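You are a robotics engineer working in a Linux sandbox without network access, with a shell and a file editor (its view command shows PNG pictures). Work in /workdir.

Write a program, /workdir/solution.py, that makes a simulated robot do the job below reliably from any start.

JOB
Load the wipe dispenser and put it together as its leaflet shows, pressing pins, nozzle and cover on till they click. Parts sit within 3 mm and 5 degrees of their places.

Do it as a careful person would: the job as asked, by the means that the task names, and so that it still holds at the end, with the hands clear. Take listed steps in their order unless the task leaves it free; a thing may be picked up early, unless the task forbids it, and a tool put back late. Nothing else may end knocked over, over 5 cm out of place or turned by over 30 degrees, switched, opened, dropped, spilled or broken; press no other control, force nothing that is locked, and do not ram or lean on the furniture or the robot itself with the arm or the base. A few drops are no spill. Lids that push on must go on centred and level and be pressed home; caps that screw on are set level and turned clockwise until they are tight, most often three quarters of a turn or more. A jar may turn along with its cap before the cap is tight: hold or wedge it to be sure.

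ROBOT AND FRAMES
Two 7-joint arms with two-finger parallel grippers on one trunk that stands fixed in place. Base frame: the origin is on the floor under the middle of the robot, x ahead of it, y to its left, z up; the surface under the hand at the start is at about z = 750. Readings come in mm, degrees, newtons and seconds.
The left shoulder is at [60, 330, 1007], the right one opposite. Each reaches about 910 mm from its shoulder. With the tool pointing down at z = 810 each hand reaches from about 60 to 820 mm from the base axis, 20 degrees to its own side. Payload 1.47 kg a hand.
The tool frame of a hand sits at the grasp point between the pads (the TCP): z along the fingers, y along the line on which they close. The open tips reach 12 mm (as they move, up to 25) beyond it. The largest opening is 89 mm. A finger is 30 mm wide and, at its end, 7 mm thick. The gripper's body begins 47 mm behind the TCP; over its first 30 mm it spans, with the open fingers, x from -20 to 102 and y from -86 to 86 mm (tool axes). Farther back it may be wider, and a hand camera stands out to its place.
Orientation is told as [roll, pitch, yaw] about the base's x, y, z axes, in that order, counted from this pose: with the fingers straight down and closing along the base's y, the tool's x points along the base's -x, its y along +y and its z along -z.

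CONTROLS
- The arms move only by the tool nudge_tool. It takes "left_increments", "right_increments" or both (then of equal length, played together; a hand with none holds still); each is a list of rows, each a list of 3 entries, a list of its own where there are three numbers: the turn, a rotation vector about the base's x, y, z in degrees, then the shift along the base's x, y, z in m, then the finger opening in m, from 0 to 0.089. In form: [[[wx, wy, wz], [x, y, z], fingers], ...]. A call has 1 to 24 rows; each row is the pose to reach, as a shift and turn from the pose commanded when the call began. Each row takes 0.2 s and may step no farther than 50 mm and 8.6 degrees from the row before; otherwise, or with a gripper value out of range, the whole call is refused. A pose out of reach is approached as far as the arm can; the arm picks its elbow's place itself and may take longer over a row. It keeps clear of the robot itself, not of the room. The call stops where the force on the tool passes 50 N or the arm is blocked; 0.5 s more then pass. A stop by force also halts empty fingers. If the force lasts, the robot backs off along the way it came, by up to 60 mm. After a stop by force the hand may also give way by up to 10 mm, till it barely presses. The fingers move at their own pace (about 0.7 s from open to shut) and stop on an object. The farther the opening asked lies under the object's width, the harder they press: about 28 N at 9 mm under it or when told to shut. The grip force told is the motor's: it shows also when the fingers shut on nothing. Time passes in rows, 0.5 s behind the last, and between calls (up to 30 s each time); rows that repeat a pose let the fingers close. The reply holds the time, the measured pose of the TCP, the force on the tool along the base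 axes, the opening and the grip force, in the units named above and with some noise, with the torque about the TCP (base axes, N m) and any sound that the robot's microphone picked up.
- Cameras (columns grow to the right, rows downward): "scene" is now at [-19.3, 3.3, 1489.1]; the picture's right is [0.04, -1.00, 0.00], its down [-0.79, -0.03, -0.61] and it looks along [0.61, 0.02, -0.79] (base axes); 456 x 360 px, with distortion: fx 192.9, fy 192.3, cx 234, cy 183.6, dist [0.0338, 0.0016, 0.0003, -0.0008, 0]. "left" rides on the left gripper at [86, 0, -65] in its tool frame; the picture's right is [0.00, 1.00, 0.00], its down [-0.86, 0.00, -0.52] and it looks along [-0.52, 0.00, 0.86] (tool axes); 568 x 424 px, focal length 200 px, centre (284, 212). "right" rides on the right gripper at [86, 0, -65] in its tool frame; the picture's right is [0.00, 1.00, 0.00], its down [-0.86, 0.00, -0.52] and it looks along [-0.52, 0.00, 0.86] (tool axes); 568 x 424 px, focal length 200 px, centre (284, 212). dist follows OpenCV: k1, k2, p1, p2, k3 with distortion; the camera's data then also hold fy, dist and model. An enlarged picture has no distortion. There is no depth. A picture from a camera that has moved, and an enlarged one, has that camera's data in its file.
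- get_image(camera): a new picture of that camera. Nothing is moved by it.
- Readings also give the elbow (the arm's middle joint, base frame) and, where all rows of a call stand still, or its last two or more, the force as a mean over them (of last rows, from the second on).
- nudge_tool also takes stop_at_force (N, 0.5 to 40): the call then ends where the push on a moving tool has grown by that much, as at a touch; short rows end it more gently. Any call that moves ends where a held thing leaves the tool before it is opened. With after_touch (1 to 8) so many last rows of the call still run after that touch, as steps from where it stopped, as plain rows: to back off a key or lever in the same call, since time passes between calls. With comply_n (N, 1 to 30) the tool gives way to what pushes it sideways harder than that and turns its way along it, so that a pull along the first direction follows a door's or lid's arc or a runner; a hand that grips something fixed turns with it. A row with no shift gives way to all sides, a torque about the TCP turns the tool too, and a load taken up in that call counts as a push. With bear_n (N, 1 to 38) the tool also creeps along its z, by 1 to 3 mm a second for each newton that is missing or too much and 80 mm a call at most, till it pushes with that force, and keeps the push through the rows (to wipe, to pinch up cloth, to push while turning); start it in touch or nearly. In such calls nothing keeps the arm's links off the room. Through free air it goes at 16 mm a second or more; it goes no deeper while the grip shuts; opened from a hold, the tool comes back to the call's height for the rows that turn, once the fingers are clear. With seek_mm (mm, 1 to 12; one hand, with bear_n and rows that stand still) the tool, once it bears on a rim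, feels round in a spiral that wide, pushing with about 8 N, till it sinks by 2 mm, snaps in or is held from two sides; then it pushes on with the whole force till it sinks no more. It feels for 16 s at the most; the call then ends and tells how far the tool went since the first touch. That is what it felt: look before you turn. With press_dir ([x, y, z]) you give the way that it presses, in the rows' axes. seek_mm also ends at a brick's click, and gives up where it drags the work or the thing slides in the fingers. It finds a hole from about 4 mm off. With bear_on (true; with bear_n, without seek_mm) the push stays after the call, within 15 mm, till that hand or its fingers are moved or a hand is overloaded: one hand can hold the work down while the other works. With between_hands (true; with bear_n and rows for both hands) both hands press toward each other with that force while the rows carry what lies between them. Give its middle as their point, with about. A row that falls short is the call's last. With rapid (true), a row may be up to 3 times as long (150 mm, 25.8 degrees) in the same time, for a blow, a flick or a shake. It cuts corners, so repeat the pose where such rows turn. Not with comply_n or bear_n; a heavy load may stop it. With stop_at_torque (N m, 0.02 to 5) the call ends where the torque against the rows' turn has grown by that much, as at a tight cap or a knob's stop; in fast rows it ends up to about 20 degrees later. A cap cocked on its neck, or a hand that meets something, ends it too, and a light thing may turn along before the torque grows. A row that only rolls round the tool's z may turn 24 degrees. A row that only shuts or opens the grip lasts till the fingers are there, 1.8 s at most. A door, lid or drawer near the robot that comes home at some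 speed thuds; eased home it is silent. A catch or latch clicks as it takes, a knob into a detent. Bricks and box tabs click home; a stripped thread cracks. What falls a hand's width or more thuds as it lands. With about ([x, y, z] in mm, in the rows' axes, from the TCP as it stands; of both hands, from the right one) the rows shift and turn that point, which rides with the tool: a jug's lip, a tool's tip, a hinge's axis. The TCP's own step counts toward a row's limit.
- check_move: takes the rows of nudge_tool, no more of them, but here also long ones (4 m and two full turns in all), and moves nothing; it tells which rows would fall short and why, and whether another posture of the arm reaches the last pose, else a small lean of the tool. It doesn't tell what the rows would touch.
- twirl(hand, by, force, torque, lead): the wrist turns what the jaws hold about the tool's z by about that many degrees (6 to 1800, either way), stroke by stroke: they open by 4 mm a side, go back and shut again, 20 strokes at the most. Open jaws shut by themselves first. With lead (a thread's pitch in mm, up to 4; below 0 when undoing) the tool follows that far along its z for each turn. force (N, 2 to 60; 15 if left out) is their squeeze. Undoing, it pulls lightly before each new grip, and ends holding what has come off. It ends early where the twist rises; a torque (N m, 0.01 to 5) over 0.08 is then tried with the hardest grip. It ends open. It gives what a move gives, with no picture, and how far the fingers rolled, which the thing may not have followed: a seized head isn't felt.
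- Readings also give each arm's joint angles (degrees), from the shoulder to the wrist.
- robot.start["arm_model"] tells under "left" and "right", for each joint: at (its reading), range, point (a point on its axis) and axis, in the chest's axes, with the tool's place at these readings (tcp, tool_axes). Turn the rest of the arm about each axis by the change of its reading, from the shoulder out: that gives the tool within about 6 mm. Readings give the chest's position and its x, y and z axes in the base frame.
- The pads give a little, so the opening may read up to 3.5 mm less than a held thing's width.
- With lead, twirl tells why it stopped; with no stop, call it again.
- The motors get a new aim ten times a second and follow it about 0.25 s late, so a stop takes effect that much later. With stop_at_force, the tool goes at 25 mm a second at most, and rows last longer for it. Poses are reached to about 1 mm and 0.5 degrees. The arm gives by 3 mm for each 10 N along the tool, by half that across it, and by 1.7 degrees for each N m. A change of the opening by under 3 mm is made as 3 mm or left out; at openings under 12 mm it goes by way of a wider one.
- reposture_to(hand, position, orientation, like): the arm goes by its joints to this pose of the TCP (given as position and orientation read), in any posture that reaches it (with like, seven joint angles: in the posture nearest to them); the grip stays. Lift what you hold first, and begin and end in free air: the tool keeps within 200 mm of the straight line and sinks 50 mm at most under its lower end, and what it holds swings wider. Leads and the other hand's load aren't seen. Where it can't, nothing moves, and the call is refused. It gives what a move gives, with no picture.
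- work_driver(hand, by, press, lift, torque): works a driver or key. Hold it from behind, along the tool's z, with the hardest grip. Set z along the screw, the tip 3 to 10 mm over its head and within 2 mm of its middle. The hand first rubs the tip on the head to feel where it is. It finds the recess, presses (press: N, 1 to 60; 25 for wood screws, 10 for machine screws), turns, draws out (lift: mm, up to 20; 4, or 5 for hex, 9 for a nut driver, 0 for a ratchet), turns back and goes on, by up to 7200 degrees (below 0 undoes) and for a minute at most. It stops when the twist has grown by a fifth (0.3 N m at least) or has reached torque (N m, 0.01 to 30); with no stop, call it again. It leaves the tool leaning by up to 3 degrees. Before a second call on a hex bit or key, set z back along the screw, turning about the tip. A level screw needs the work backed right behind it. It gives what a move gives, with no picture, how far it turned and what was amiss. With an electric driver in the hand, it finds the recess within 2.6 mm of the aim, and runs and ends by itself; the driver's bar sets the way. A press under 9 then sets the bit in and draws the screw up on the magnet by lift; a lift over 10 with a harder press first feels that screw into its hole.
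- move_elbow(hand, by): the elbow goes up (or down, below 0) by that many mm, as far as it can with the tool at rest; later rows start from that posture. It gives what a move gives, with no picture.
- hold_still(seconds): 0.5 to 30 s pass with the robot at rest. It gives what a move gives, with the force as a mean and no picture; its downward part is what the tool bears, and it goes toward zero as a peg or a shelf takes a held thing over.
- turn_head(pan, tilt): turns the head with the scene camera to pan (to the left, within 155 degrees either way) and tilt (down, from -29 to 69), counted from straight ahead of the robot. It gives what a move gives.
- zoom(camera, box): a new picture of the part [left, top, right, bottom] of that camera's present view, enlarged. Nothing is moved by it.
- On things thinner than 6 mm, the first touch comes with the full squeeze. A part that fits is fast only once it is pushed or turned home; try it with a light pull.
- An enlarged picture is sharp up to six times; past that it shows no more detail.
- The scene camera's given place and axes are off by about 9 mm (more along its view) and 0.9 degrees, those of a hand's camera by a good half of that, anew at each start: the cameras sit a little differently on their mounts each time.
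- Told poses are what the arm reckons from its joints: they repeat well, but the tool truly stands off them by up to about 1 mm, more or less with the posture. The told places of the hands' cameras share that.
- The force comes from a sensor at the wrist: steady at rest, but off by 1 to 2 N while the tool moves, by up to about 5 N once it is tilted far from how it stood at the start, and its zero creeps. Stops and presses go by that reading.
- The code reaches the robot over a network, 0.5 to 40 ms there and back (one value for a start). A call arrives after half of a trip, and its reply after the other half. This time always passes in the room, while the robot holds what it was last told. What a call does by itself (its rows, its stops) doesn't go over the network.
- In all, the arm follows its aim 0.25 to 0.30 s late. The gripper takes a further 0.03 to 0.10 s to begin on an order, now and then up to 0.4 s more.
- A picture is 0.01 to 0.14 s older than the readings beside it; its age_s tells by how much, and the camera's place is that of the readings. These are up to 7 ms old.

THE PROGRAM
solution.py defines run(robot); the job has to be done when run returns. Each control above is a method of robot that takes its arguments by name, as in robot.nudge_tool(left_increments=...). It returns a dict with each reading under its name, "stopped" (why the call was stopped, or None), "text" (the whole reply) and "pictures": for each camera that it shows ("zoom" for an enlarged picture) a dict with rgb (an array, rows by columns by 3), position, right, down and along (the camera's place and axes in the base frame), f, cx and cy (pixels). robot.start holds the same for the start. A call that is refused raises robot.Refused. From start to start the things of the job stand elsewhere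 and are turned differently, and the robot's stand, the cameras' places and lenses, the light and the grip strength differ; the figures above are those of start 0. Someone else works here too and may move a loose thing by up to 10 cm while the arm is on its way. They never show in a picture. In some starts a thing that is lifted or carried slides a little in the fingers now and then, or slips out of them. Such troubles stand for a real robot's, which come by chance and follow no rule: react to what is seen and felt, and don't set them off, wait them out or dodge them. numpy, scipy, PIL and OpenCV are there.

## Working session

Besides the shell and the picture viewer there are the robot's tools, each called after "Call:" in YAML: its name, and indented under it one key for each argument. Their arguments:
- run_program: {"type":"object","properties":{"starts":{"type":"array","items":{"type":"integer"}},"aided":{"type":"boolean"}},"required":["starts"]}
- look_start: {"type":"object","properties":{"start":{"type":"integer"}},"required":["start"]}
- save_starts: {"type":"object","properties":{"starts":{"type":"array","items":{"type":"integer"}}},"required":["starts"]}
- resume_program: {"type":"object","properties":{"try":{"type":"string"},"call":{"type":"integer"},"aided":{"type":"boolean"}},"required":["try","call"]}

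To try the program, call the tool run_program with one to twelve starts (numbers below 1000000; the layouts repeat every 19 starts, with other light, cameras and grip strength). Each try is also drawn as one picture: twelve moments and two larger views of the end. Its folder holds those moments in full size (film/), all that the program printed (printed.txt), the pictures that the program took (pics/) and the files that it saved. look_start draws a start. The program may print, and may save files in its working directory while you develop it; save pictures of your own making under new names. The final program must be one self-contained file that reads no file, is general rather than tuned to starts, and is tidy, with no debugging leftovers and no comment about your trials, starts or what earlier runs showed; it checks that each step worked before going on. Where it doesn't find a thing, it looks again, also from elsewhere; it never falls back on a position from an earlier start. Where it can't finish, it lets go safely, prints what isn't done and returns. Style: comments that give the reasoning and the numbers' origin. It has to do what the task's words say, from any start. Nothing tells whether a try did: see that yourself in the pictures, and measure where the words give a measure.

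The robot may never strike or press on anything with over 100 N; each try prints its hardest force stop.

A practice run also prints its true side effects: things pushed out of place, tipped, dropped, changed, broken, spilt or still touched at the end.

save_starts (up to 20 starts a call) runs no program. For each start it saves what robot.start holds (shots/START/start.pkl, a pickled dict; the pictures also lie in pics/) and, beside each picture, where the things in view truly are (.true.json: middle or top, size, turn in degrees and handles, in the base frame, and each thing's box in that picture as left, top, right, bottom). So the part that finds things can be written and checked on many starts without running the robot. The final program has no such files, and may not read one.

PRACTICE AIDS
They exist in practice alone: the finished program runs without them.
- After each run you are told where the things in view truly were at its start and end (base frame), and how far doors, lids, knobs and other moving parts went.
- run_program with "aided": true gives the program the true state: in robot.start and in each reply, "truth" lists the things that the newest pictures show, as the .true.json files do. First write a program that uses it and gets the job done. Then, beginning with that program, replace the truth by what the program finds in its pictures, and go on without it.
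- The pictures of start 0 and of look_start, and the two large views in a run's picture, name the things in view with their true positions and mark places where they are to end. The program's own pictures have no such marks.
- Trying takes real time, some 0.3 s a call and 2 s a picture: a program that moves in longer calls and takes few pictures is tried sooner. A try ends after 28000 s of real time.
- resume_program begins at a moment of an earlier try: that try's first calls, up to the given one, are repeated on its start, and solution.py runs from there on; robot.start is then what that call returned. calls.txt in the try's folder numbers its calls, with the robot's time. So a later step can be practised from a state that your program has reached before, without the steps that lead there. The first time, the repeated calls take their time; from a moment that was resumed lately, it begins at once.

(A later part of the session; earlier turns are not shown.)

```bash
cd /workdir && sed -n 860,1300p solution.py
```

```text
        return [(BOARD, self.board), (TABLE, raised(self.board, -BOARD_THICKNESS))]

    def things(self, but=()):
        """The parts that are not in a hand, and the fixtures on the board."""
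        solids = [(p.shape, p.pose) for p in self.parts
                  if p not in but and not isinstance(p.holder, Arm)]
        if self.board is not None:
            solids += [(RACK, self.board @ RACK_ON_BOARD), (STANDS, self.board)]
        return solids

    def screens(self, but=()):
        """What may hide a part. The board counts as lower, to leave the parts on it their foot."""
        return self.things(but) + [(BOARD, raised(self.board, -1.5))]

    def walls(self):
        if self.board is None:
            return []
        return [(LEAFLET, self.board @ LEAFLET_ON_BOARD), (CLUTTER, self.board)]

    def other(self, arm):
        """The solids of the other arm. If that one is out, it is parked before this one moves."""
        other = next(a for a in self.arms if a is not arm)
        parked = other is self.active
        return other.chain.solids(tuple(other.rest_joints if parked else other.joints),
                                  89 if parked else round(other.opening))

    def room(self, arm, T, joints, opening, but=(), load=None, skim=False):
        """The free room around a hand at T, less what each of its parts should keep anyway.

        The fingers are modelled closely, and with `skim` they may come as near to the level
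        ground as they like; palm and links are known less well. The robot itself refuses to
        bring its arms within some 10 mm of each other, so they keep 20 mm apart."""
        things, ground, other = self.things(but) + self.walls(), self.ground(), self.other(arm)
        tips, palm = apply(T, finger_points(round(opening))), apply(T, PALM_POINTS)
        links, own = arm.chain.links(joints), [(SHOULDER, pose(arm.chain.shoulder))]
        checks = [(tips, things + own, 0), (palm, things + own + ground, 4), (links, things + ground, LINK_RADIUS),
                  (tips, other, 20), (palm, other, 20), (links, other, LINK_RADIUS + 20)]
        if load is not None:
            checks.append((apply(T @ load.local, load.shape.skin), things + ground + other, 0))
        return min(gap(tips, ground, AMPLE) * (100 if skim else 1),
                   *(gap(points, solids, AMPLE + keep) - keep for points, solids, keep in checks))

    def room_at(self, arm, T):
        """The room for the arm as it is, with its load, at T; below 0 if T is hard to reach."""
        joints = arm.chain.solve(T)
        if arm.chain.ease(joints) < 0:
            return -1.0
        return self.room(arm, T, joints, arm.order, load=arm.held)

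    def travel(self, arm, target):
        """Moves the arm to target: straight if that is short and free; else up and in as far
        as needed, across by the joints, and down. Low ways come first, as a part may slip."""
        chain, goal = arm.chain, arm.chain.solve(target)
        if goal is None:
            raise Retry(f'the {arm.side} arm cannot reach that far')

        def room(T, joints):
            return self.room(arm, T, joints, arm.order, load=arm.held)

        def leg(A, B, joints):
            """The room on a straight line, which need not be ampler than at its ends."""
            spare = AMPLE - min(room(A, joints), room(B, joints))
            return min(room(T, joints) for T in line(A, B, 20)) + spare

        if np.abs(goal - arm.joints).max() < 30 and leg(arm.aim, target, goal) > AMPLE - 1:
            return arm.glide(target)
        best, most = None, 3.0
        for height, pull in ((110, 0), (150, 0), (190, 0), (170, 60), (220, 60), (220, 140),
                             (290, 140), (290, 220)):
            vias = []
            for T in (arm.aim, target):
                inward = (chain.shoulder - T[:3, 3]) * (1, 1, 0)
                inward *= np.clip(norm(inward) - 330, 0, pull) / norm(inward)
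                vias.append(moved(T, inward + max(TABLE_TOP + height - T[2, 3], 0) * UP))
            first, last = chain.solve(vias[0], arm.joints), chain.solve(vias[1], goal)
            if min(chain.ease(first), chain.ease(last)) < -10:
                continue
            steps = np.linspace(first, last, int(np.abs(last - first).max() / 5) + 6)
            least = min(leg(arm.aim, vias[0], first), leg(vias[1], target, last),
                        *(room(chain.place(q)[0], q) for q in steps))
            if least > most:
                best, most = (vias, last), least
            if least > AMPLE - 1:
                break
        if best is None:
            raise Retry(f'no free way for the {arm.side} arm')
        (up, over), last = best
        if norm(offset(arm.aim, up)[0]) > 1:
            arm.glide(up)
        arm.swing(over, last)
        arm.glide(target)

    def park(self, arm):
        """Takes an arm out of the way, past the other one wherever that is."""
        active, self.active = self.active, arm
        self.travel(arm, arm.rest)
        self.active = None if active is arm else active


def settle(shape, T, way, under):
    """T slid along the unit vector `way` till the shape rests on the solids under it."""
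    T = moved(T, -30 * way)
    for _ in range(12):
        T = moved(T, way * gap(apply(T, shape.skin), under, 30))
    return T


def view_pose(point, distance, yaw, tilt):
    """The tool pose from which the camera sees point 12 degrees off the tool's axis, which is
    midway between the picture's edge and the fingers. At a tilt of 12 it looks straight down."""
    T = pose(pitch=tilt, yaw=yaw) @ DOWN
    T[:3, 3] = point - apply(T, MOUNT[:3, 3] + distance * pose(pitch=-12)[:3, 2])
    return T


# ---------------------------------------------------------------- finding parts

CELL = 2.0  # mm, of the map onto which pictures are laid


def grid(x, y):
    return np.stack(np.meshgrid(x, y, [0.0]), -1)[:, :, 0]


MAP = grid(np.arange(-500, 500, CELL), np.arange(-300, 300, CELL))


def level(length, width, beyond=np.nan):
    """Heights over the map: 0 in a rectangle round its middle. Where they are NaN, nothing is sought."""
    return np.where((np.abs(MAP[..., :2]) < (length / 2, width / 2)).all(-1), 0, beyond)


GROUND = level(*BOARD.size[:2], -BOARD_THICKNESS) + level(1000, BOARD.size[1] + 2 * TABLE_FRONT + 16)
# The faces by which a part is spotted from above: length, width, corner radius, height, the
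# range of its log brightness over the wood's, and the least score. The steel plate mirrors:
# either it is bright, or it looks like the wood and its collar is dark.
FACES = {CASE: [(168, 84, 10, 55, -1.2, 1, 0.25)], LID: [(168, 84, 10, 12, 0, 2, 0.65)],
         REFILL: [(124, 56, 1, 16, 0.1, 2, 0.7)], PAD: [(127, 57, 1, 16, -1, 1, 0.7)],
         PLATE: [(124, 56, 6, 3, -1, 2, 0.55), (68, 24, 12, 12, -3, -0.35, 0.5)],
         COVER: [(48, 48, 24, 12, -0.55, 1, 0.6)], NOZZLE: [(38, 38, 19, 10, -1.5, 1, 0.45)],
         PIN: [(16, 16, 8, 8, -3, -0.15, 0.3)], WINDOW: [(58, 56, 1, 4, -0.5, 1, 0.5)]}


@lru_cache(maxsize=None)
def stencil(length, width, radius, yaw):
    """A filter that gives the mean over a face less half the mean over a band round it."""
    cells = int((np.hypot(length, width) / 2 + 8) / CELL)
    side = np.arange(-cells, cells + 1) * CELL
    d = Block(length, width, -99, 99, radius).distance(apply(pose(yaw=-yaw), grid(side, side)))
    face, band = d < 0, (d > 2) & (d < 8)
    return (face / face.sum() - 0.5 * band / band.sum()).astype(np.float32)


def tinted(colour, shape, behind):
    """Where colours are those of the shape rather than of what lies behind it.

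    Glare and blur draw a tint toward the latter, so only nearness to that counts against it."""
    off, off_behind = (np.linalg.norm(colour[..., :2] - c, axis=-1) for c in (shape.tint, behind))
    return (off < 0.2 + 0.45 * norm(shape.tint)) & (off < 1.2 * off_behind)


def spots(shot, shape, frame, floor, known=()):
    """Places and headings, best first, where the shape's colour fills a face of its size.

    Searched is the floor, which is told in `frame`, except where known things show."""
    for length, width, radius, height, dark, bright, least in FACES[shape]:
        points = apply(frame, MAP + (height + np.nan_to_num(floor))[..., None] * UP)
        uv = shot.project(points)[0]
        seen = shot.inside(uv) & np.isfinite(floor)
        if not (seen & (floor == 0)).any():
            return
        colour = pick_pixels(shot.colours, uv)
        wood = np.median(colour[seen & (floor == 0)], 0)
        light = (colour[..., 2] - wood[2]) / SHADE
        mask = seen & tinted(colour, shape, wood[:2]) & (light > dark) & (light < bright)
        for other, T in [*shot.screens, *known]:
            mask[mask] = np.isinf(other.crossing(T, shot.camera[:3, 3], points[mask], 2.0))
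        yaws = range(0, 180, 6) if length > width else [0]
        scores = np.array([cv2.filter2D(mask.astype(np.float32), -1, stencil(length, width, radius, yaw),
                                        borderType=cv2.BORDER_CONSTANT) for yaw in yaws])
        best, turn = scores.max(0), np.take(yaws, scores.argmax(0))
        for _ in range(8):
            cell = np.unravel_index(best.argmax(), best.shape)
            if best[cell] < least:
                break
            yield points[cell], heading(frame[:3, 0]) + turn[cell]
            best[np.linalg.norm(MAP - MAP[cell], axis=-1) < max(width, length / 2)] = 0


LEVEL = (30, 30, 0.5, 0.3, 0.3, 30)  # the slack of a thing that lies flat at a known height
TIPPED = (30, 30, 1.5, 15, 15, 30)
ASKEW = (30, 30, 10, 20, 20, 30)  # of one that has come to lie on other things
SLOTTED = (10, 10, 0.5, 5, 2, 3)  # of a window in its holder, in its own axes
# The tilts at which a round part rests: on its rim, on two of its edges, or on its top. With handicaps.
TUMBLED = {PIN: ((90, 0), (73, 0.04), (180, 0.05)), NOZZLE: ((90, 0.1), (63, 0.1), (180, 0.05)),
           COVER: ((90, 0.1), (141, 0.1), (180, 0.05))}


def locate(scene, shape, shot, at, yaw, others):
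    """The best fitting of the ways in which a part may lie on the ground where the shot shows `at`.

    Returns its pose and the support. The rarer ways have to fit better by their handicap."""
    sight = at - shot.camera[:3, 3]
    sight /= norm(sight)
    local = apply(inverse(scene.board), at)
    grounds = [scene.ground() + [(STANDS, scene.board)] * (shape is PAD)]
    if scene.inset(at) < 25 and shape.span < 45:  # it may lie low behind the board's edge
        grounds.append(scene.ground()[1:])
    ways = [(pose(pitch=pitch, yaw=a), LEVEL, handicap) for pitch, handicap in TUMBLED.get(shape, ())
            for a in range(0, 360, 30 if pitch < 180 else 360)]
    if shape is not PIN:
        flat = [pose(roll=90, yaw=yaw + a) for a in (0, 90)] if shape is WINDOW else [pose(yaw=yaw)]
        ways += [(moved(A, turn=a * UP), LEVEL, 0) for A in flat for a in ((0,) if shape.round else (0, -4, 4))]
        for axis in np.flatnonzero(np.abs(local[:2]) > BOARD.size[:2] / 2 - 0.6 * shape.span):
            hinge = np.cross(UP, scene.board[:3, axis]) * np.sign(local[axis])  # the board's edge
            ways += [(moved(A, turn=tip * hinge), TIPPED, 0.05) for A in flat for tip in (8, 22, 36)]
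    results = [(pose(at), 0.0)]
    for (A, slack, handicap), under in itertools.product(sorted(ways, key=lambda way: way[2]), grounds):
        if better(*results)[1] > 1 - handicap:
            break
        T = moved(A, at - apply(A, shape.middle + 6 * (shape is PIN) * UP))
        T, share = fit(shape, settle(shape, T, sight, under), [shot], slack, others, shift=5 + shape.span / 8)
        if slack is TIPPED:
            T, share = fit(shape, settle(shape, T, sight, under), [shot], slack, others)
        # It can't be inside the board, or in the air before the table.
        if (gap(apply(T, shape.skin), scene.ground(), 0) > -3.5
                and apply(inverse(scene.board) @ T, shape.middle)[1] > -BOARD.size[1] / 2 - TABLE_FRONT - 3):
            results.append((T, share - handicap))
    return better(*results)


class Evidence:
    """What a shot tells, on a coarse grid, about a shape whose pose is unknown."""

    STRIDE = 3

    def __init__(self, shot, shape, solids):
        self.shot, camera = shot, shot.camera
        uv = grid(*(np.arange(self.STRIDE / 2, n, self.STRIDE) for n in PICTURE))[..., :2]
        rays = np.dstack([(uv - shot.centre) / shot.f, np.ones(uv.shape[:2])]).reshape(-1, 3)
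        solids = [*shot.screens, *solids]
        depths = np.array([s.crossing(T, camera[:3, 3], apply(camera, rays), 0) for s, T in solids])
        nearest, self.depth = depths.argmin(0), depths.min(0).reshape(uv.shape[:2])
        colour = pick_pixels(shot.colours, uv).reshape(-1, 3)
        wood = np.median(colour[np.array([s in (BOARD, TABLE) for s, _ in solids])[nearest], :2], 0)
        behind = np.array([s.tint or wood for s, _ in solids])[nearest]
        # Before a thing of the same colour, the shape's colour proves next to nothing.
        proof = np.where(np.linalg.norm(behind - shape.tint, axis=1) < 0.15, 0.15, 1)
        self.gain = np.where(tinted(colour, shape, behind), proof, -1).reshape(uv.shape[:2])

    def at(self, points):
        """1 for points that show in the shape's colour, -1 in another, 0 for hidden ones."""
        uv, depth = self.shot.project(points)
        column, row = np.moveaxis(np.clip(uv, 0, PICTURE - 3).astype(int) // self.STRIDE, -1, 0)
        return self.gain[row, column] * (self.shot.inside(uv) & (depth < self.depth[row, column] + 1))


def swarm(shape, shots, solids, ground, centre):
    """Poses, best first, in which the shape covers most of what has its colour in all the shots.

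    Searched is every turn and every place within 150 mm of centre and 110 mm over the table.
    The best of many random poses each climb on by random steps that get smaller."""
    views, dice = [Evidence(shot, shape, solids) for shot in shots], np.random.default_rng(0)
    points, normals = shape.surface[0] - shape.middle, shape.surface[1]

    def score(middles, turns):
        world, total = middles[:, None] + points @ turns.swapaxes(1, 2), 0
        buried = (np.min([s.distance(T, world) for s, T in ground], 0) < -1).sum(1)
        for view in views:
            sight = view.shot.camera[:3, 3] - middles
            far = np.linalg.norm(sight, axis=1)
            # Each point counts by the size at which its patch of the surface shows; one in the ground, against.
            facing = np.maximum(np.einsum('ij,ijk->ik', sight / far[:, None], turns) @ normals.T, 0)
            total = total + ((view.at(world) * facing).sum(1) - buried / 2) / far ** 2
        return total

    middles = (*centre[:2], TABLE_TOP) + dice.uniform((-150, -150, 0), (150, 150, 110), (300000, 3))
    middles = middles[np.argsort(-sum(view.at(middles) for view in views))[:int(60 * shape.span)]]
    turns = Rotation.from_quat(dice.normal(size=(len(middles), 4))).as_matrix()
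    best = np.argsort(-score(middles, turns))[:60]
    middles, turns = middles[best], turns[best]
    for size in np.geomspace(0.3, 0.02, 16):  # of the span, and in radians
        steps = dice.normal(0, size, (len(middles), 30, 6)) * (dice.random((len(middles), 30, 6)) < 0.6)
        steps[:, 0] = 0
        middles = (middles[:, None] + 0.7 * shape.span * steps[..., :3]).reshape(-1, 3)
        turns = Rotation.from_rotvec(steps[..., 3:].reshape(-1, 3)).as_matrix() @ np.repeat(turns, 30, 0)
        scores = score(middles, turns).reshape(-1, 30)
        order = np.argsort(-scores.max(1))[:max(len(scores) - 3, 20)]
        best = 30 * order + scores.argmax(1)[order]
        middles, turns = middles[best], turns[best]
    for middle, turn in zip(middles, turns):
        T = np.eye(4)
        T[:3] = np.column_stack([turn, middle - turn @ shape.middle])
        yield T


def discover(scene, shape, shots, centre):
    """The pose of a part that may lie anyhow near centre, from shots of several sides, and its support."""
    others = scene.screens()
    solids = scene.things() + scene.ground() + [(LEAFLET, scene.board @ LEAFLET_ON_BOARD)]
    over = pose(shape.middle * 2, roll=180)
    best = (None, 0.0)
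    for guess in swarm(shape, shots, solids + [(BEYOND, scene.board)], scene.ground(), centre):
        # Its colour alone hardly tells which way up a part is; a slab's two sides are alike.
        for T in (guess,) if shape in SLABS else (guess, guess @ over):
            T = fit(shape, T, shots, ASKEW, others, 2 + shape.span / 15)[0]
            share = np.median([support(shape, T, shot, others, 1.0) or 0.0 for shot in shots])
            if share > best[1] and -3.5 < gap(apply(T, shape.skin), solids, 9) < 5:  # it rests on something
                best = (T @ over if shape in SLABS and T[2, 2] < 0 else T, share)
        if best[1] > 0.92:
            break
    return best


# ---------------------------------------------------------------- grasps and plans

class Grasp:
    """A pinch across a part; `tool` is the tool's pose in the part's frame.

    end: the middle of the fingertips, along the part's x and over its origin.
    tilt: about the line on which they close.  twin: the hand is turned half round.
    play: how much wider than the part they stand on the way in.
    frame: the frame in which these are told, if not the part's own.
    short: how far over its seat the part has to be let go. None if it can't be set in
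    with this grasp, which then only serves to lay it down anew.
    aslant: if the hand can't lay it flat, the turn in which it is stood up and let topple."""

    def __init__(self, width, shut, end, tilt, frame=np.eye(4), twin=False, play=16, cost=0.0,
                 short=None, aslant=None):
        self.tool = (frame @ pose((end[0], 0, end[1]), pitch=tilt) @ DOWN
                     @ pose((0, 0, -tip_reach(width)), yaw=180 * twin))
        self.width, self.shut, self.wide = width, shut, width + play
        self.short, self.final, self.aslant = short, short is not None, aslant
        self.cost = cost + (16 - play) / 4


@lru_cache(maxsize=None)
def grasps(shape):
    """The shape's grasps, cheapest first."""
    def upright(width, shut, low, leans, frames=(np.eye(4),), cost=0, short=0):
        """leans: pairs of a tilt, taken both ways, and how far the fingertips then move aside to
        stay in the case's cut-outs or on the part. Their lowest corner lies `low` over the origin."""
        by_faces = shape in SLABS and width == shape.size.min()
        return [Grasp(width, shut, (-aside, low + 15 * abs(np.sin(np.radians(tilt)))), tilt, frame,
                      play=play, cost=cost + abs(tilt) / 8 + abs(aside) / 9, short=short,
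                      aslant=pose(roll=25) @ inverse(frame) if by_faces and short is None else None)
                for tilt, aside in sorted({(s * t, s * a) for t, a in leans for s in (1, -1)})
                for frame in frames for play in (16, 8)]

    def edges(places, axis):
        """Frames whose z points out of a slab's edge and whose y lies along its thickness."""
        return [pose(at) @ axis @ pose(yaw=yaw) for at in places for yaw in (0, 180)]

    def righting(width, shut, height):
        """For a round part on its rim or overturned: a pinch on its wall, at that height. The hand can
        lean 40 degrees toward its camera and 62 away from it, so one on its top needs two turns."""
        return [Grasp(width, shut, pose((0, height, 0), yaw=-tilt)[:2] @ (-aside, -depth, 0, 1), tilt, twin=True,
                      play=play, cost=4 - tilt / 60 + aside / 4, aslant=pose(pitch=-tilt - 62))
                for tilt, depth, aside in ((-65, 7, 0), (-90, 7, 0), (-115, 7, 0), (-142, 7, 0), (-142, 3, 7))
                for play in (16, 8)]

    slight, steep = ((0, 0), (10, 5)), ((0, 0), (15, 10), (25, 10))
    # Sponge, wipes and rubber are squeezed with a few newtons only, by aiming just under their width.
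    if shape is PAD or shape is REFILL:
        (length, width, height), give, low = shape.size, *((6, 2.5) if shape is PAD else (2, 4))
        found = upright(width, width - give, low, slight)
        # One that has fallen may be free only near an end, or stand on an edge.
        found += upright(width, width - give, low, (*steep, (42, 10)),
                         [pose((x, 0, 0)) for x in range(-60, 61, 15)], short=None)
        frames = (edges([(x, width / 2 - 16, height / 2) for x in (-45, 0, 45)], pose(roll=-90))
                  + edges([(length / 2 - 18, 0, height / 2)], pose(pitch=90) @ pose(yaw=90)))
        found += upright(height, height - give, 0, steep, frames, 4, short=None)
    elif shape is PLATE:
        found = upright(24, 0, 4.5, (*slight, (20, 5)))
        found += upright(68, 0, 4.5, steep, [pose(yaw=90)], 2, short=None)  # its collar from end to end
    elif shape is WINDOW:
        found = upright(4, 0, 46, slight, short=2.5)  # any lower, the inner finger would rub on the plate
        # Lying flat, it is taken across its width with a corner of each finger, 10 mm from its top.
        # The other corners then meet the case's rim before the window is home.
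        for tilt, cost in ((45, 2), (35, 2.5), (55, 3)):
            across, down = 15 * pose(yaw=tilt)[:2, 0]
            found += [Grasp(55, 0, (2.8 - across, 49 - down), -tilt, pose(yaw=90), play=play, cost=cost,
                            short=14 + 2 * down) for play in (16, 8)]
        # To lay it down anew, also from above either way, or by a side edge.
        for width, yaw in ((55, 90), (59, 0)):
            frames = [pose((0, -2, 29.5), roll=-90) @ pose(yaw=yaw + a) @ pose((x, 0, 0))
                      for a in (0, 180) for x in (0, -14, 14)]
            found += upright(width, 0, 0.4, slight, frames, short=None)
        found += upright(4, 0, 0, steep, edges([(15, 0, 29.5)], pose(pitch=90)), 3, short=None)
    elif shape is LID:
        found = upright(48, 0, 13.5, steep, [pose(yaw=yaw) for yaw in range(0, 180, 15)])
    elif shape is NOZZLE:
        found = upright(38, 29, 9.5, steep, short=3) + upright(38, 29, 5, [(45, 3)], short=None)
        found += righting(38, 29, 9)
    elif shape is COVER:
        found = upright(18, 0, 15.5, steep, short=3) + upright(48, 0, 3, [(45, 3)], short=None)
        found += righting(48, 0, 6)
    else:
        # A pin lies with its x axis down, 8 mm over the ground. To go in, it is held by the head
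        # with fingers that lean by 30 to 45 degrees, and so keep off both the ground and the lid.
        found = [Grasp(16, 0, end, tilt, play=play, cost=cost, short=8.5) for play in (16, 8)
                 for end, tilt, cost in (((-3.9, 16), -37, 0), ((-2.5, 17.6), -45, 1), ((-5, 15.3), -30, 0.5))]
        # Standing on its head, it is taken by the shank, at an angle that lets it be laid down.
        found += [Grasp(7.2, 0, end, tilt, twin=tilt < -135, play=play, cost=1)
                  for play in (16, 8) for end, tilt in (((5, 3), -125), ((-1, 6), -145))]
        # Lying, it can also be taken from above: across the head or from end to end. Between
        # case and rack that takes leaning fingers, and the pin near one of their corners.
        leans = ((0, 0), (0, 10), (0, 13), (15, 4), (15, 12), (30, 7), (30, 13), (42, 8), (42, 13))
        for width, along, yaws, cost in ((16, 20.5, (0, 180), 0), (27, 13.5, (90, -90), 1),
                                         (18, 20.5, (22, -22, 158, -158), 5)):
            frames = [pose((8, 0, along), pitch=-90) @ pose(yaw=yaw) for yaw in yaws]
            found += upright(width, 0, 0.7, leans, frames, cost, short=None)
        shank = [pose((8, 0, along), pitch=-90) @ pose(yaw=yaw) for yaw in (0, 180) for along in (-0.5, -7)]
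        found += upright(7.2, 0, 0.7, [(0, 0), (10, 0)], shank, 2, short=None)
    return sorted(found, key=lambda grasp: grasp.cost)


def alike(shape, T):
    """The poses in which a part looks the same as at T. A round one that leans, or lies,
    gets one with its x axis pointing downhill."""
    if shape is WINDOW and T[2, 2] < 0.9:
        return [T @ end @ pose(yaw=yaw) for end in (pose(), pose((0, 0, 59), roll=180)) for yaw in (0, 180)]
    if not shape.round:
        return [T, T @ pose(yaw=180)]
    spin = heading(-T[2, :2])
    lying = abs(T[2, 2]) < 0.4
    return [T @ pose(yaw=spin + step) for step in range(0, 1 if lying else 360, 15)]


def touching(point, lean, side, yaw):
    """The tool pose with the shut fingertips on a point, leaning toward the heading `side`."""
    return (pose(point + 10 * np.sin(np.radians(lean)) * UP, yaw=side) @ pose(pitch=lean)
            @ pose(yaw=yaw) @ DOWN @ pose((0, 0, -tip_reach(0))))


HOVER = 100  # from how far back along the tool a part is first looked at


class Planner:
    """Chooses among arms, grasps and the poses in which a part is alike."""
```

```bash
cd /workdir && sed -n 1300,1745p solution.py
```

```text
    def __init__(self, scene):
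        self.scene = scene
        self.failed = []  # (arm, tool pose) pairs that came to nothing, and aren't tried again
        self.taken = []  # places at which something unseen was felt to lie
        self.missed = None  # the arm that found no way in with the present part; the other one is next

    def best(self, arm, poses, openings, but, enough, rise, back=0):
        """Of these tool poses the one with the most room and the easiest reach: (score, pose).

        The hand must be able to come from `back` along its own axis, and to `rise` straight up.
        More room than `enough` counts no more. None if no pose is free."""
        found, most = None, -np.inf
        solved = [(arm.chain.solve(T), T) for T in poses if T[2, 2] < -0.4 and not any(
            a is arm and max(map(norm, offset(T, F))) < 6 for a, F in self.failed)]
        for joints, T in sorted(solved, key=lambda pair: -arm.chain.ease(pair[0])):
            bonus = min(arm.chain.ease(joints), 30) / 8
            if bonus < 0 or enough + bonus <= most:
                break
            room = min(self.scene.room(arm, T, joints, opening, but, skim=True) for opening in openings)
            if room < 0.5 or min(room, enough) + bonus <= most:
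                continue
            way = [raised(T, rise), T @ pose((0, 0, -back))]
            if min(arm.chain.ease(arm.chain.solve(W, joints)) for W in way) < 0:
                continue
            way += [raised(T, 25)] + [T @ pose((0, 0, -d)) for d in (12, 30, 60) if d < back]
            room = min(room, enough, *(self.scene.room(arm, W, joints, max(openings), but, skim=True)
                                       for W in way))
            if room >= 0.5 and room + bonus > most:
                found, most = (room + bonus, T), room + bonus
        return found

    def to_take(self, arm, part, grasp, T=None):
        poses = [A @ grasp.tool for A in alike(part.shape, part.pose if T is None else T)]
        return self.best(arm, poses, (grasp.wide, grasp.width), [part], 6, 60, HOVER)

    def adjust(self, arm, part, grasp, planned, noise):
        """The planned tool pose, moved along with a part that was measured anew; None if it isn't
        free. A change of less than `noise` mm and degrees leaves it as free as it was."""
        T = min((A @ grasp.tool for A in alike(part.shape, part.pose)),
                key=lambda T: norm(offset(planned, T)[1]))
        shift, turn = map(norm, offset(planned, T))
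        if max(shift, turn) < noise or (
                turn < 20 and self.best(arm, [T], (grasp.wide, grasp.width), [part], 6, 60, 30)):
            return T
        return None

    def to_put(self, arm, part, tool, width, T, just_so=False):
        """How to let go of a part at T, or at a pose that is alike; `tool` is told in the part's frame."""
        poses = [A @ tool for A in ([T] if just_so else alike(part.shape, T))]
        return self.best(arm, poses, (width, width + 8), [part], 3, 72)

    def choose(self, parts, goal, arms=None):
        """The best (part, arm, grasp, tool pose) to pick with: one that also brings the part to
        goal if there is any, else one to lay it down anew."""
        arms = arms or self.scene.arms
        puts = {}
        for direct in (True, False):
            found, most = None, -np.inf
            for grasp, arm, part in itertools.product(grasps(parts[0].shape), arms, parts):
                # The hand on the part's side of the board has the shorter way.
                cost = grasp.cost + norm((part.middle - arm.chain.shoulder)[1]) / 300 + 6 * (arm is self.missed)
                if (direct and not grasp.final) or 9.75 + 6.75 * direct - cost <= most:
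                    continue
                if direct and (arm, grasp) not in puts:
                    puts[arm, grasp] = self.to_put(arm, part, grasp.tool, grasp.width, raised(goal, grasp.short))
                put = puts[arm, grasp] if direct else (0,)
                take = put and 9.75 + put[0] - cost > most and self.to_take(arm, part, grasp)
                if take and take[0] + put[0] - cost > most:
                    found, most = (part, arm, grasp, take[1]), take[0] + put[0] - cost
            if found:
                return found
        return None

    def to_touch(self, part, point, arms, leans=(0,), shift=(0, 0, 0)):
        """The arm and the tool pose that put the shut fingertips on a point, free to move on by shift."""
        arms = sorted(arms, key=lambda a: a is not self.scene.active)
        for lean, arm in itertools.product(leans, arms):
            poses = [touching(point, lean, side, yaw) for side in range(0, 360, 45 if lean else 360)
                     for yaw in range(0, 360, 30 if lean else 20)]
            while found := self.best(arm, poses, (0,), [part], 6, 60):
                if all(self.best(arm, [moved(found[1], np.multiply(k, shift))], (0,), [part], 1, 60)
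                       for k in (1, 0.5)):
                    return arm, found[1]
                poses = [T for T in poses if T is not found[1]]
        return None

    def to_steady(self, pin):
        """The arm and the tool pose that hold the lid down between its collar and the far pins,
        leaning away from the hand that presses this one. None if there is no such pose."""
        scene = self.scene
        end = np.sign(pin.local[0, 3])
        point, away = apply(scene.case.pose, (-48 * end, 0, LID_TOP)), -end * scene.case.pose[:3, 0]
        arm = max(scene.arms, key=lambda a: a.chain.shoulder @ away)
        for lean in (30, 20, 40):
            poses = [touching(point, lean, heading(away), yaw) for yaw in (90, 110, 180, 250, 270)]
            if found := self.best(arm, poses, (0,), [scene.lid], 6, 60):
                return arm, found[1]
        return None

    def to_drag(self, part):
        """How to draw a part by its top into the open and toward the robot: (arm, tool pose, shift), or None."""
        scene, shape = self.scene, part.shape
        if scene.inset(part.middle) < -5:  # from the table it would only be drawn against the board's edge
            return None
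        others = scene.things([part])
        # If need be, it may push other loose parts aside, but no pin, which would roll away.
        firm = scene.things([part] + [p for p in scene.loose() if p.shape is not PIN])
        firm.append((LEAFLET, scene.board @ LEAFLET_ON_BOARD))

        def space(shift, solids=firm):
            return gap(apply(moved(part.pose, shift), shape.skin), solids, 50)

        def worth(shift):
            """It is enough if one end gets free. Past x = 600 the arms reach down only in few ways."""
            ends = apply(moved(part.pose, shift), shape.middle + np.outer((-0.4, 0.4), (shape.size[0], 0, 0)))
            return (max(gap(end[None], others, 80) for end in ends) + min(scene.inset(part.middle + shift), 40)
                    + 3 * min(space(shift, others), 0) - norm(shift) / 8 - max(part.middle[0] + shift[0] - 600, 0) / 2)

        # On its way it may graze something by 3 mm: it then turns about the fingertips.
        shifts = [pose(yaw=yaw)[:3, 0] * way for yaw in range(0, 360, 10) for way in (35, 70, 110, 150)]
        shifts = [shift for shift in shifts if scene.inset(part.middle + shift) > 20 and space(shift) > 0
                  and all(space(k * shift) > min(space(0 * UP), 0) - 3 for k in np.linspace(0.1, 0.9, 9))]
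        for shift in sorted(shifts, key=worth, reverse=True)[:12]:
            # The lid's middle is open.
            for along in ((0, 40, -40) if shape.span > 60 else (0,))[shape is LID:]:
                point = apply(part.pose, shape.middle + (along, 0, 0))
                point[2] += 100 * (1 - shape.crossing(part.pose, point + 100 * UP, point[None], 0.1)[0])
                if touch := self.to_touch(part, point, scene.arms, (0, 15, 30), shift):
                    return (*touch, shift)
        return None

    def stopover(self, arm, part, grasp, goal):
        """A tool pose at which to lay the held part on the board, so that it can be taken to goal
        from there; failing that, any free one."""
        scene, shape, tool, width = self.scene, part.shape, inverse(part.local), grasp.width
        topples = grasp.aslant is not None
        rest = grasp.aslant if topples else {PIN: pose(pitch=90), WINDOW: pose(roll=90)}.get(shape, pose())
        if shape is PIN:  # spun so that the fingers stand level on either side
            tool = pose(yaw=-heading(tool[:2, 2])) @ tool
        finals = [g for g in grasps(shape) if g.final and g.wide == g.width + 16][:6]
        finals = [(a, g) for a in scene.arms for g in finals
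                  if self.to_put(a, part, g.tool, g.width, raised(goal, g.short))]
        finals = [(a, g) for a, g in finals if a is not self.missed] or finals
        things, margin = scene.things(), shape.span + 15
        places = grid(np.arange(-240, 241, 40), np.linspace(margin - 160, 160 - margin, 7)).reshape(-1, 3)
        places = [at for at in apply(scene.board, places)
                  if all(norm((at - point)[:2]) > margin + 40 for point in self.taken)]
        places.sort(key=lambda at: (  # roomy ones first, then near ones
            -gap(at[None] + 8 * UP, things, margin + 20), norm((at - part.middle)[:2])))
        spare = None
        for at in places[:14]:
            for yaw in range(0, 360, 360 if shape.round and rest[2, 2] == 1 else 30):
                T = pose(yaw=yaw) @ rest
                T = settle(shape, moved(T, at + 50 * UP - apply(T, shape.middle)), -UP, scene.ground())
                if gap(apply(T, shape.skin), things, AMPLE) < AMPLE:
                    continue
                # Fingers that reach under the part keep it that much off the ground.
                lowest = min(apply(T @ tool, finger_points(round(w)))[:, 2].min() for w in (width, width + 8))
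                put = self.to_put(arm, part, tool, width, raised(T, max(at[2] + 0.3 - lowest, 0)), topples)
                if put and (topples or any((self.to_take(a, part, g, T) or (0,))[0] > 7 for a, g in finals)):
                    return put[1]
                spare = put[1] if put and spare is None else spare
        if spare is None:
            raise Retry(f'there is no place to lay the {shape.name} down')
        return spare


# The leaflet's order, with each part's seat in the case's frame. Pad, refills and plate
# stack on the floor; the lid's ribs reach 6 mm, pins 16 mm and the nozzle's plug 8 mm down.
STEPS = [(PAD, pose((0, 0, CASE_FLOOR))), (REFILL, pose((0, 0, CASE_FLOOR + 10))),
         (REFILL, pose((0, 0, CASE_FLOOR + 26))), (PLATE, pose((0, 0, CASE_FLOOR + 42))),
         (WINDOW, pose((0, GROOVE, CASE_FLOOR))), (WINDOW, pose((0, -GROOVE, CASE_FLOOR))),
         (LID, pose((0, 0, CASE_TOP - 6))), *[(PIN, pose((*hole, LID_TOP - 16))) for hole in HOLES],
         (NOZZLE, pose((0, 0, COLLAR_TOP - 8))), (COVER, pose((0, 0, COLLAR_TOP)))]
STANDING = {PIN: 11.5, NOZZLE: 4.5, COVER: 6}  # the parts that click, and how high they stand till then


# ---------------------------------------------------------------- looking around

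def around(shape, T, margin):
    """The corners of a box round the shape, `margin` mm wider on each side."""
    corners = np.array(list(itertools.product((-1, 1), repeat=3)))
    return apply(T, shape.middle + corners * (shape.size / 2 + margin))


class Eyes:
    """Takes the hand cameras where they are needed, and keeps the scene up to date."""

    def __init__(self, scene):
        self.scene = scene
        self.sighting = None  # the first shot of the case, and its pose in that camera's frame
        self.doubts = []  # (shape, point): where a part was lost sight of
        self.hints = []  # (support, shape, point): where one showed, but in no usual pose
        self.rounds = 0  # surveys that left something missing

    def go(self, arm, T):
        """Moves an arm to T. Only one is out at a time."""
        scene = self.scene
        if scene.active not in (None, arm):
            scene.park(scene.active)
        scene.active = arm
        scene.travel(arm, T)

    def view(self, arm, point, distance, yaws, tilts):
        """Aims the camera at a point, from the first free one of these sides. False if none is."""
        side = np.sign(arm.chain.shoulder[1])
        for tilt, yaw in itertools.product(tilts, yaws):
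            T = view_pose(point, distance, side * yaw, tilt)
            if self.scene.room_at(arm, T) > 10:
                self.go(arm, T)
                return True
        return False

    def overlook(self, point, distance, yaw, tilts=(12, -5, 28, -22, 40)):
        """A shot of the surroundings of a point from above, by the nearer free hand, or None."""
        for arm in sorted(self.scene.arms, key=lambda a: (bool(a.held), norm(a.chain.shoulder - point))):
            if self.view(arm, point, distance, yaw + np.array([0, 20, 50, 80, 130]), tilts):
                return arm.look(point + 0.6 * distance * grid((-1, 1), (-1, 1)).reshape(-1, 3))
        return None

    def fit_case(self, shot, T, turns=(0,)):
        """Fits the case in a shot of a camera that may sit up to 18 mm off along its view."""
        sight = shot.camera[:3, 3] - apply(T, CASE.middle)
        best = (T, 0.0)
        for turn, depth in itertools.product(turns, (0, -6, 6, -12, 12, -18, 18)):
            guess = moved(T, depth * sight / norm(sight), turn * UP)
            best = better(best, fit(CASE, guess, [shot], (30, 30, 30, 1, 1, 8), shift=22, reach=4))
            if best[1] > 0.9:
                break
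        return best

    def find_case(self):
        """Looks for the empty case from high above. The board lies under its first place."""
        scene, arm = self.scene, self.scene.arms[0]
        for x, y, yaw in ((480, 30, 25), (560, 100, 90), (480, -100, 150)):
            below = pose((x, y, TABLE_TOP + BOARD_THICKNESS), yaw=-90)
            if not self.view(arm, below[:3, 3], 470, (yaw, yaw + 20), (12, -5, 28)):
                continue
            for at, yaw in spots(arm.look(), CASE, below, level(1000, 600)):
                T = pose((*at[:2], below[2, 3]), yaw=yaw)
                shot = arm.look(around(CASE, T, 35))
                T, share = self.fit_case(shot, T, (0, -10, 10))
                if share > 0.7:
                    # The case looks the same from both ends; its y is taken to point forward.
                    T = T if T[0, 1] > 0 else T @ pose(yaw=180)
                    scene.case = Part(CASE, levelled(T, below[2, 3]))
                    scene.parts = [scene.case]
                    if self.sighting is None:
                        self.sighting = (shot, inverse(shot.camera) @ T)
                        scene.board = scene.case.pose @ inverse(CASE_ON_BOARD)
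                    return
        raise Retry('the case is not to be seen')

    def calibrate(self, arm):
        """The cameras sit some millimetres off their told places, more than the fits allow.
        Six slanting views of the case from all round show by how much."""
        views, case = [], self.scene.case
        for yaw, tilts in ((25, (-25, -12, 35)), (70, (-22, 35, -10)), (110, (25, 12, -10)),
                           (150, (-22, 40, 28)), (195, (40, 28, -10)), (235, (-22, 35, 12))):
            if self.view(arm, case.middle, 240, (yaw,), tilts):
                shot = arm.look(around(CASE, case.pose, 22))
                T, share = self.fit_case(shot, case.pose)
                if share > 0.7:
                    views.append((shot, T))
        if len(views) >= 4:
            T, scatter = calibrate(arm, views)
            if scatter < 0.35:  # twice what the edges' noise gives; more means that the case was moved
                return T
        arm.mount = MOUNT
        raise Retry(f'the {arm.side} camera does not see the case clearly')

    def prepare(self):
        scene = self.scene
        for arm in scene.arms:
            scene.park(arm)
        self.find_case()
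        left, right = (self.calibrate(arm) for arm in scene.arms)
        if norm(offset(left, right)[0]) > 5:
            raise Retry('the case was moved')
        scene.case.put(moved(left, *np.divide(offset(left, right), 2)))
        shot, seen = self.sighting
        first = levelled(shot.camera @ seen, scene.case.pose[2, 3])
        stayed = norm(offset(first, scene.case.pose)[0]) < 6
        scene.board = (scene.case.pose if stayed else first) @ inverse(CASE_ON_BOARD)

    def top_shot(self, arm):
        top = self.scene.lid or self.scene.case
        return arm.look(around(top.shape, top.pose, 8), [(arm.held.shape, arm.held.pose)] if arm.held else [])

    def track(self, shots, shift=5):
        """Measures anew where the case stands: by its rim or, once that is on, by the lid."""
        scene = self.scene
        top = scene.lid or scene.case
        seat = inverse(scene.case.pose) @ top.pose
        last, others = levelled(scene.case.pose, scene.board[2, 3]) @ seat, scene.things([top, scene.case])
        T, share = last, 0.0
        # Arm and camera may err by 2 mm in height; a fit that starts that far off finds the near edges only.
        for height, coarse in itertools.product((0, 1.5, -1.5), sorted({0, shift})):
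            T, share = better((T, share), fit(top.shape, raised(last, height), shots, (5, 5, 1.5, 0.2, 0.2, 3),
                                              others, shift=coarse))
            if share > 0.95:
                break
        if share > 0.75:  # the two long edges alone, which leave a shift along them open, give up to 0.7
            scene.case.put(T @ inverse(seat))
        return share > 0.75

    def retrieve_case(self):
        """Finds the case after it has been moved."""
        scene = self.scene
        top, last = scene.lid or scene.case, scene.case.pose
        frame = raised(scene.board, top.pose[2, 3] - last[2, 3])
        for yaw in (25, 110, 200):
            shot = self.overlook(top.middle, 330, yaw)
            for at, turn in spots(shot, top.shape, frame, level(900, 400)) if shot else ():
                turn += 180 * (angle(pose(yaw=turn)[:3, 0], last[:3, 0]) > 90)
                for doubt in (0, -7, 7):
                    scene.case.put(pose((*at[:2], last[2, 3]), yaw=turn + doubt))
                    if self.track([shot], 20) and self.track([self.top_shot(shot.arm)]):
                        return
            scene.case.put(last)
        raise Retry('the case is not to be seen')

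    def doubt(self, part, radius=0.0):
        """Forgets a part and the loose ones round it; the next survey begins there."""
        self.doubts.append((part.shape, part.middle))
        gone = [part] + [p for p in self.scene.loose() if norm(p.middle - part.middle) < radius]
        self.scene.parts = [p for p in self.scene.parts if p not in gone]

    def survey(self, wanted, step):
        """Looks on till the loose parts are all known: `wanted` lists their shapes.
        step: the shape and seat of the part that is next to go in."""
        scene = self.scene
        doubts, self.doubts, self.hints = self.doubts, [], []
        for shape, point in doubts:
            self.scan(wanted, (*apply(inverse(scene.board), point)[:2], 280, 25), step)
            self.hunt(wanted, shape, point)
        places = [(200, -20, 370, 25), (-200, -20, 370, 25), (0, -110, 300, 90), (0, 130, 300, 200),
                  *[(x, y, 270, 120) for x in (310, 130, -130, -310) for y in (-110, 90)]]
        if scene.active is scene.arms[0]:
            places[:2] = places[1::-1]
        for place in places:
            self.scan(wanted, place)
        for _, shape, point in sorted(self.hints, key=lambda hint: -hint[0])[:3]:
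            self.hunt(wanted, shape, point)
        if step[0] in self.missing(wanted) and self.rounds:  # it may have fallen on or into the case
            self.scan(wanted, (*CASE_ON_BOARD[:2, 3], 280, 25), step)
            self.hunt(wanted, step[0], scene.case.middle)
        self.rounds += bool(self.missing(wanted))

    def missing(self, wanted):
        """The plate comes first: in part or as a whole it can pass for a window or a refill."""
        shapes = [s for s in dict.fromkeys(wanted) if len(self.scene.loose(s)) < wanted.count(s)]
        return sorted(shapes, key=lambda s: (s is not PLATE, -s.span))

    def register(self, shape, T):
        """Takes a find for a new part, unless it lies in a known one. Only the lid has parts in it."""
        scene = self.scene
        known = [(p.shape, p.pose) for p in scene.parts if p is not scene.lid]
        if gap(apply(T, [shape.middle]), known, 5) > 1.5:
            scene.parts.append(Part(shape, T))

    def scan(self, wanted, place, step=(None, None)):
        """Seeks the missing parts in their usual poses, from over a place (x, y, distance, yaw)."""
        if not self.missing(wanted):
            return
        x, y, distance, yaw = place
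        # Other sides give other glare and show what stood hidden.
        shot = self.overlook(apply(self.scene.board, (x, y, 0)), distance, (yaw + 70 * self.rounds) % 210)
        for shape in self.missing(wanted) if shot else ():
            found = self.in_seats(shot, shape, step[1] if shape is step[0] else None)
            if shape is not WINDOW or PLATE not in self.missing(wanted):
                found = itertools.chain(found, self.on_ground(shot, shape))
            for T in found:
                self.register(shape, T)
                if shape not in self.missing(wanted):
                    break

    def in_case(self, arm, shape, T, but=()):
        """The pose and support of a part that is to stand in the case at about T."""
        model, others, lean = (WINDOW_TOP, (), 0.5) if shape is WINDOW else (shape, self.scene.things(but), 3)
        shot = arm.look(around(model, T, 12))
        T, share = fit(model, T, [shot], (2, 2, 2, lean, lean, 3), others, shift=4)
        return T, share

    def in_seats(self, shot, shape, seat):
        """The poses of windows in their holder, and of a part that has fallen into its seat."""
        scene = self.scene
        for slot in WINDOWS_ON_BOARD * (shape is WINDOW):
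            T = scene.board @ slot
            if shot.inside(shot.project(around(shape, T, 0))[0]).all():
                close = shot.arm.look(around(shape, T, 12))
                T, share = fit(shape, T, [close], SLOTTED, scene.things(), shift=5, axes=T[:3, :3])
                if share > 0.7:
                    yield T
        if seat is not None and shot.inside(shot.project(around(shape, scene.case.pose @ seat, 0))[0]).all():
            heights = {STANDING.get(shape, 0) * k for k in (0, 0.5, 1)}
            T, share = better(*(self.in_case(shot.arm, shape, scene.case.pose @ raised(seat, h)) for h in heights))
            if share > 0.7:
                yield T

    def on_ground(self, shot, shape):
        """The poses of parts that lie on the board, on the table or over the edge between them."""
        scene = self.scene
        known = [(p.shape, p.pose) for p in scene.parts] + [(LEAFLET, scene.board @ LEAFLET_ON_BOARD)]
        for at, yaw in spots(shot, shape, scene.board, GROUND, known):
            T, share = locate(scene, shape, shot, at, yaw, scene.screens())
            if 0.4 < share < 0.9:  # an enlarged picture settles the doubt
                close = shot.arm.look(around(shape, T, 15))
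                T, share = locate(scene, shape, close, at, heading(T[:3, 0]), scene.screens())
            if share > (0.7 if self.rounds else 0.8):
                yield T
            else:
                self.hints.append((share, shape, at))

    def hunt(self, wanted, shape, point):
        """Seeks a missing part in any pose near a point: from above, and slanting from two sides."""
        if shape not in self.missing(wanted):
            return
        point = np.array([*point[:2], self.scene.board[2, 3] + 35])
        shots = [self.overlook(point, 250, (yaw + 70 * self.rounds) % 210, tilts)
                 for yaw, tilts in ((25, (-14, 38, -5)), (115, (-14, 38, 28)), (115, (12, 28, -5)))]
        shots = [shot for shot in shots if shot]
        T, share = discover(self.scene, shape, shots, point) if len(shots) > 1 else (None, 0.0)
        if share > 0.7:
            self.register(shape, T)


# ---------------------------------------------------------------- the job

TRIES = 12  # for each step; drawing a part out of a corner may take several
# Where to try a part, in steps of its play along the case's x and y, while it finds no way in.
PROBES = [(0, 0), (0, 0), (1, 0), (-1, 0), (0, 1), (0, -1), (1, 1), (-1, -1), (1, -1), (-1, 1)]


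def seated(shape, T, seat):
    """Whether a part at T is in its seat, or needs only a push from above to get there."""
    shift = offset(seat, T)[0]
    lean, swing = angle(T[:3, 2], UP), angle(T[:3, 0], seat[:3, 0])
    if shape in STANDING:
        return norm(shift[:2]) < 2.5 and lean < 10 and shift[2] < STANDING[shape] + 3
    return (norm(shift[:2]) < 2.8 and lean < 3.5 and min(swing, 180 - swing) < 4
            and shift[2] < {WINDOW: 46}.get(shape, 3))


class Job:
```

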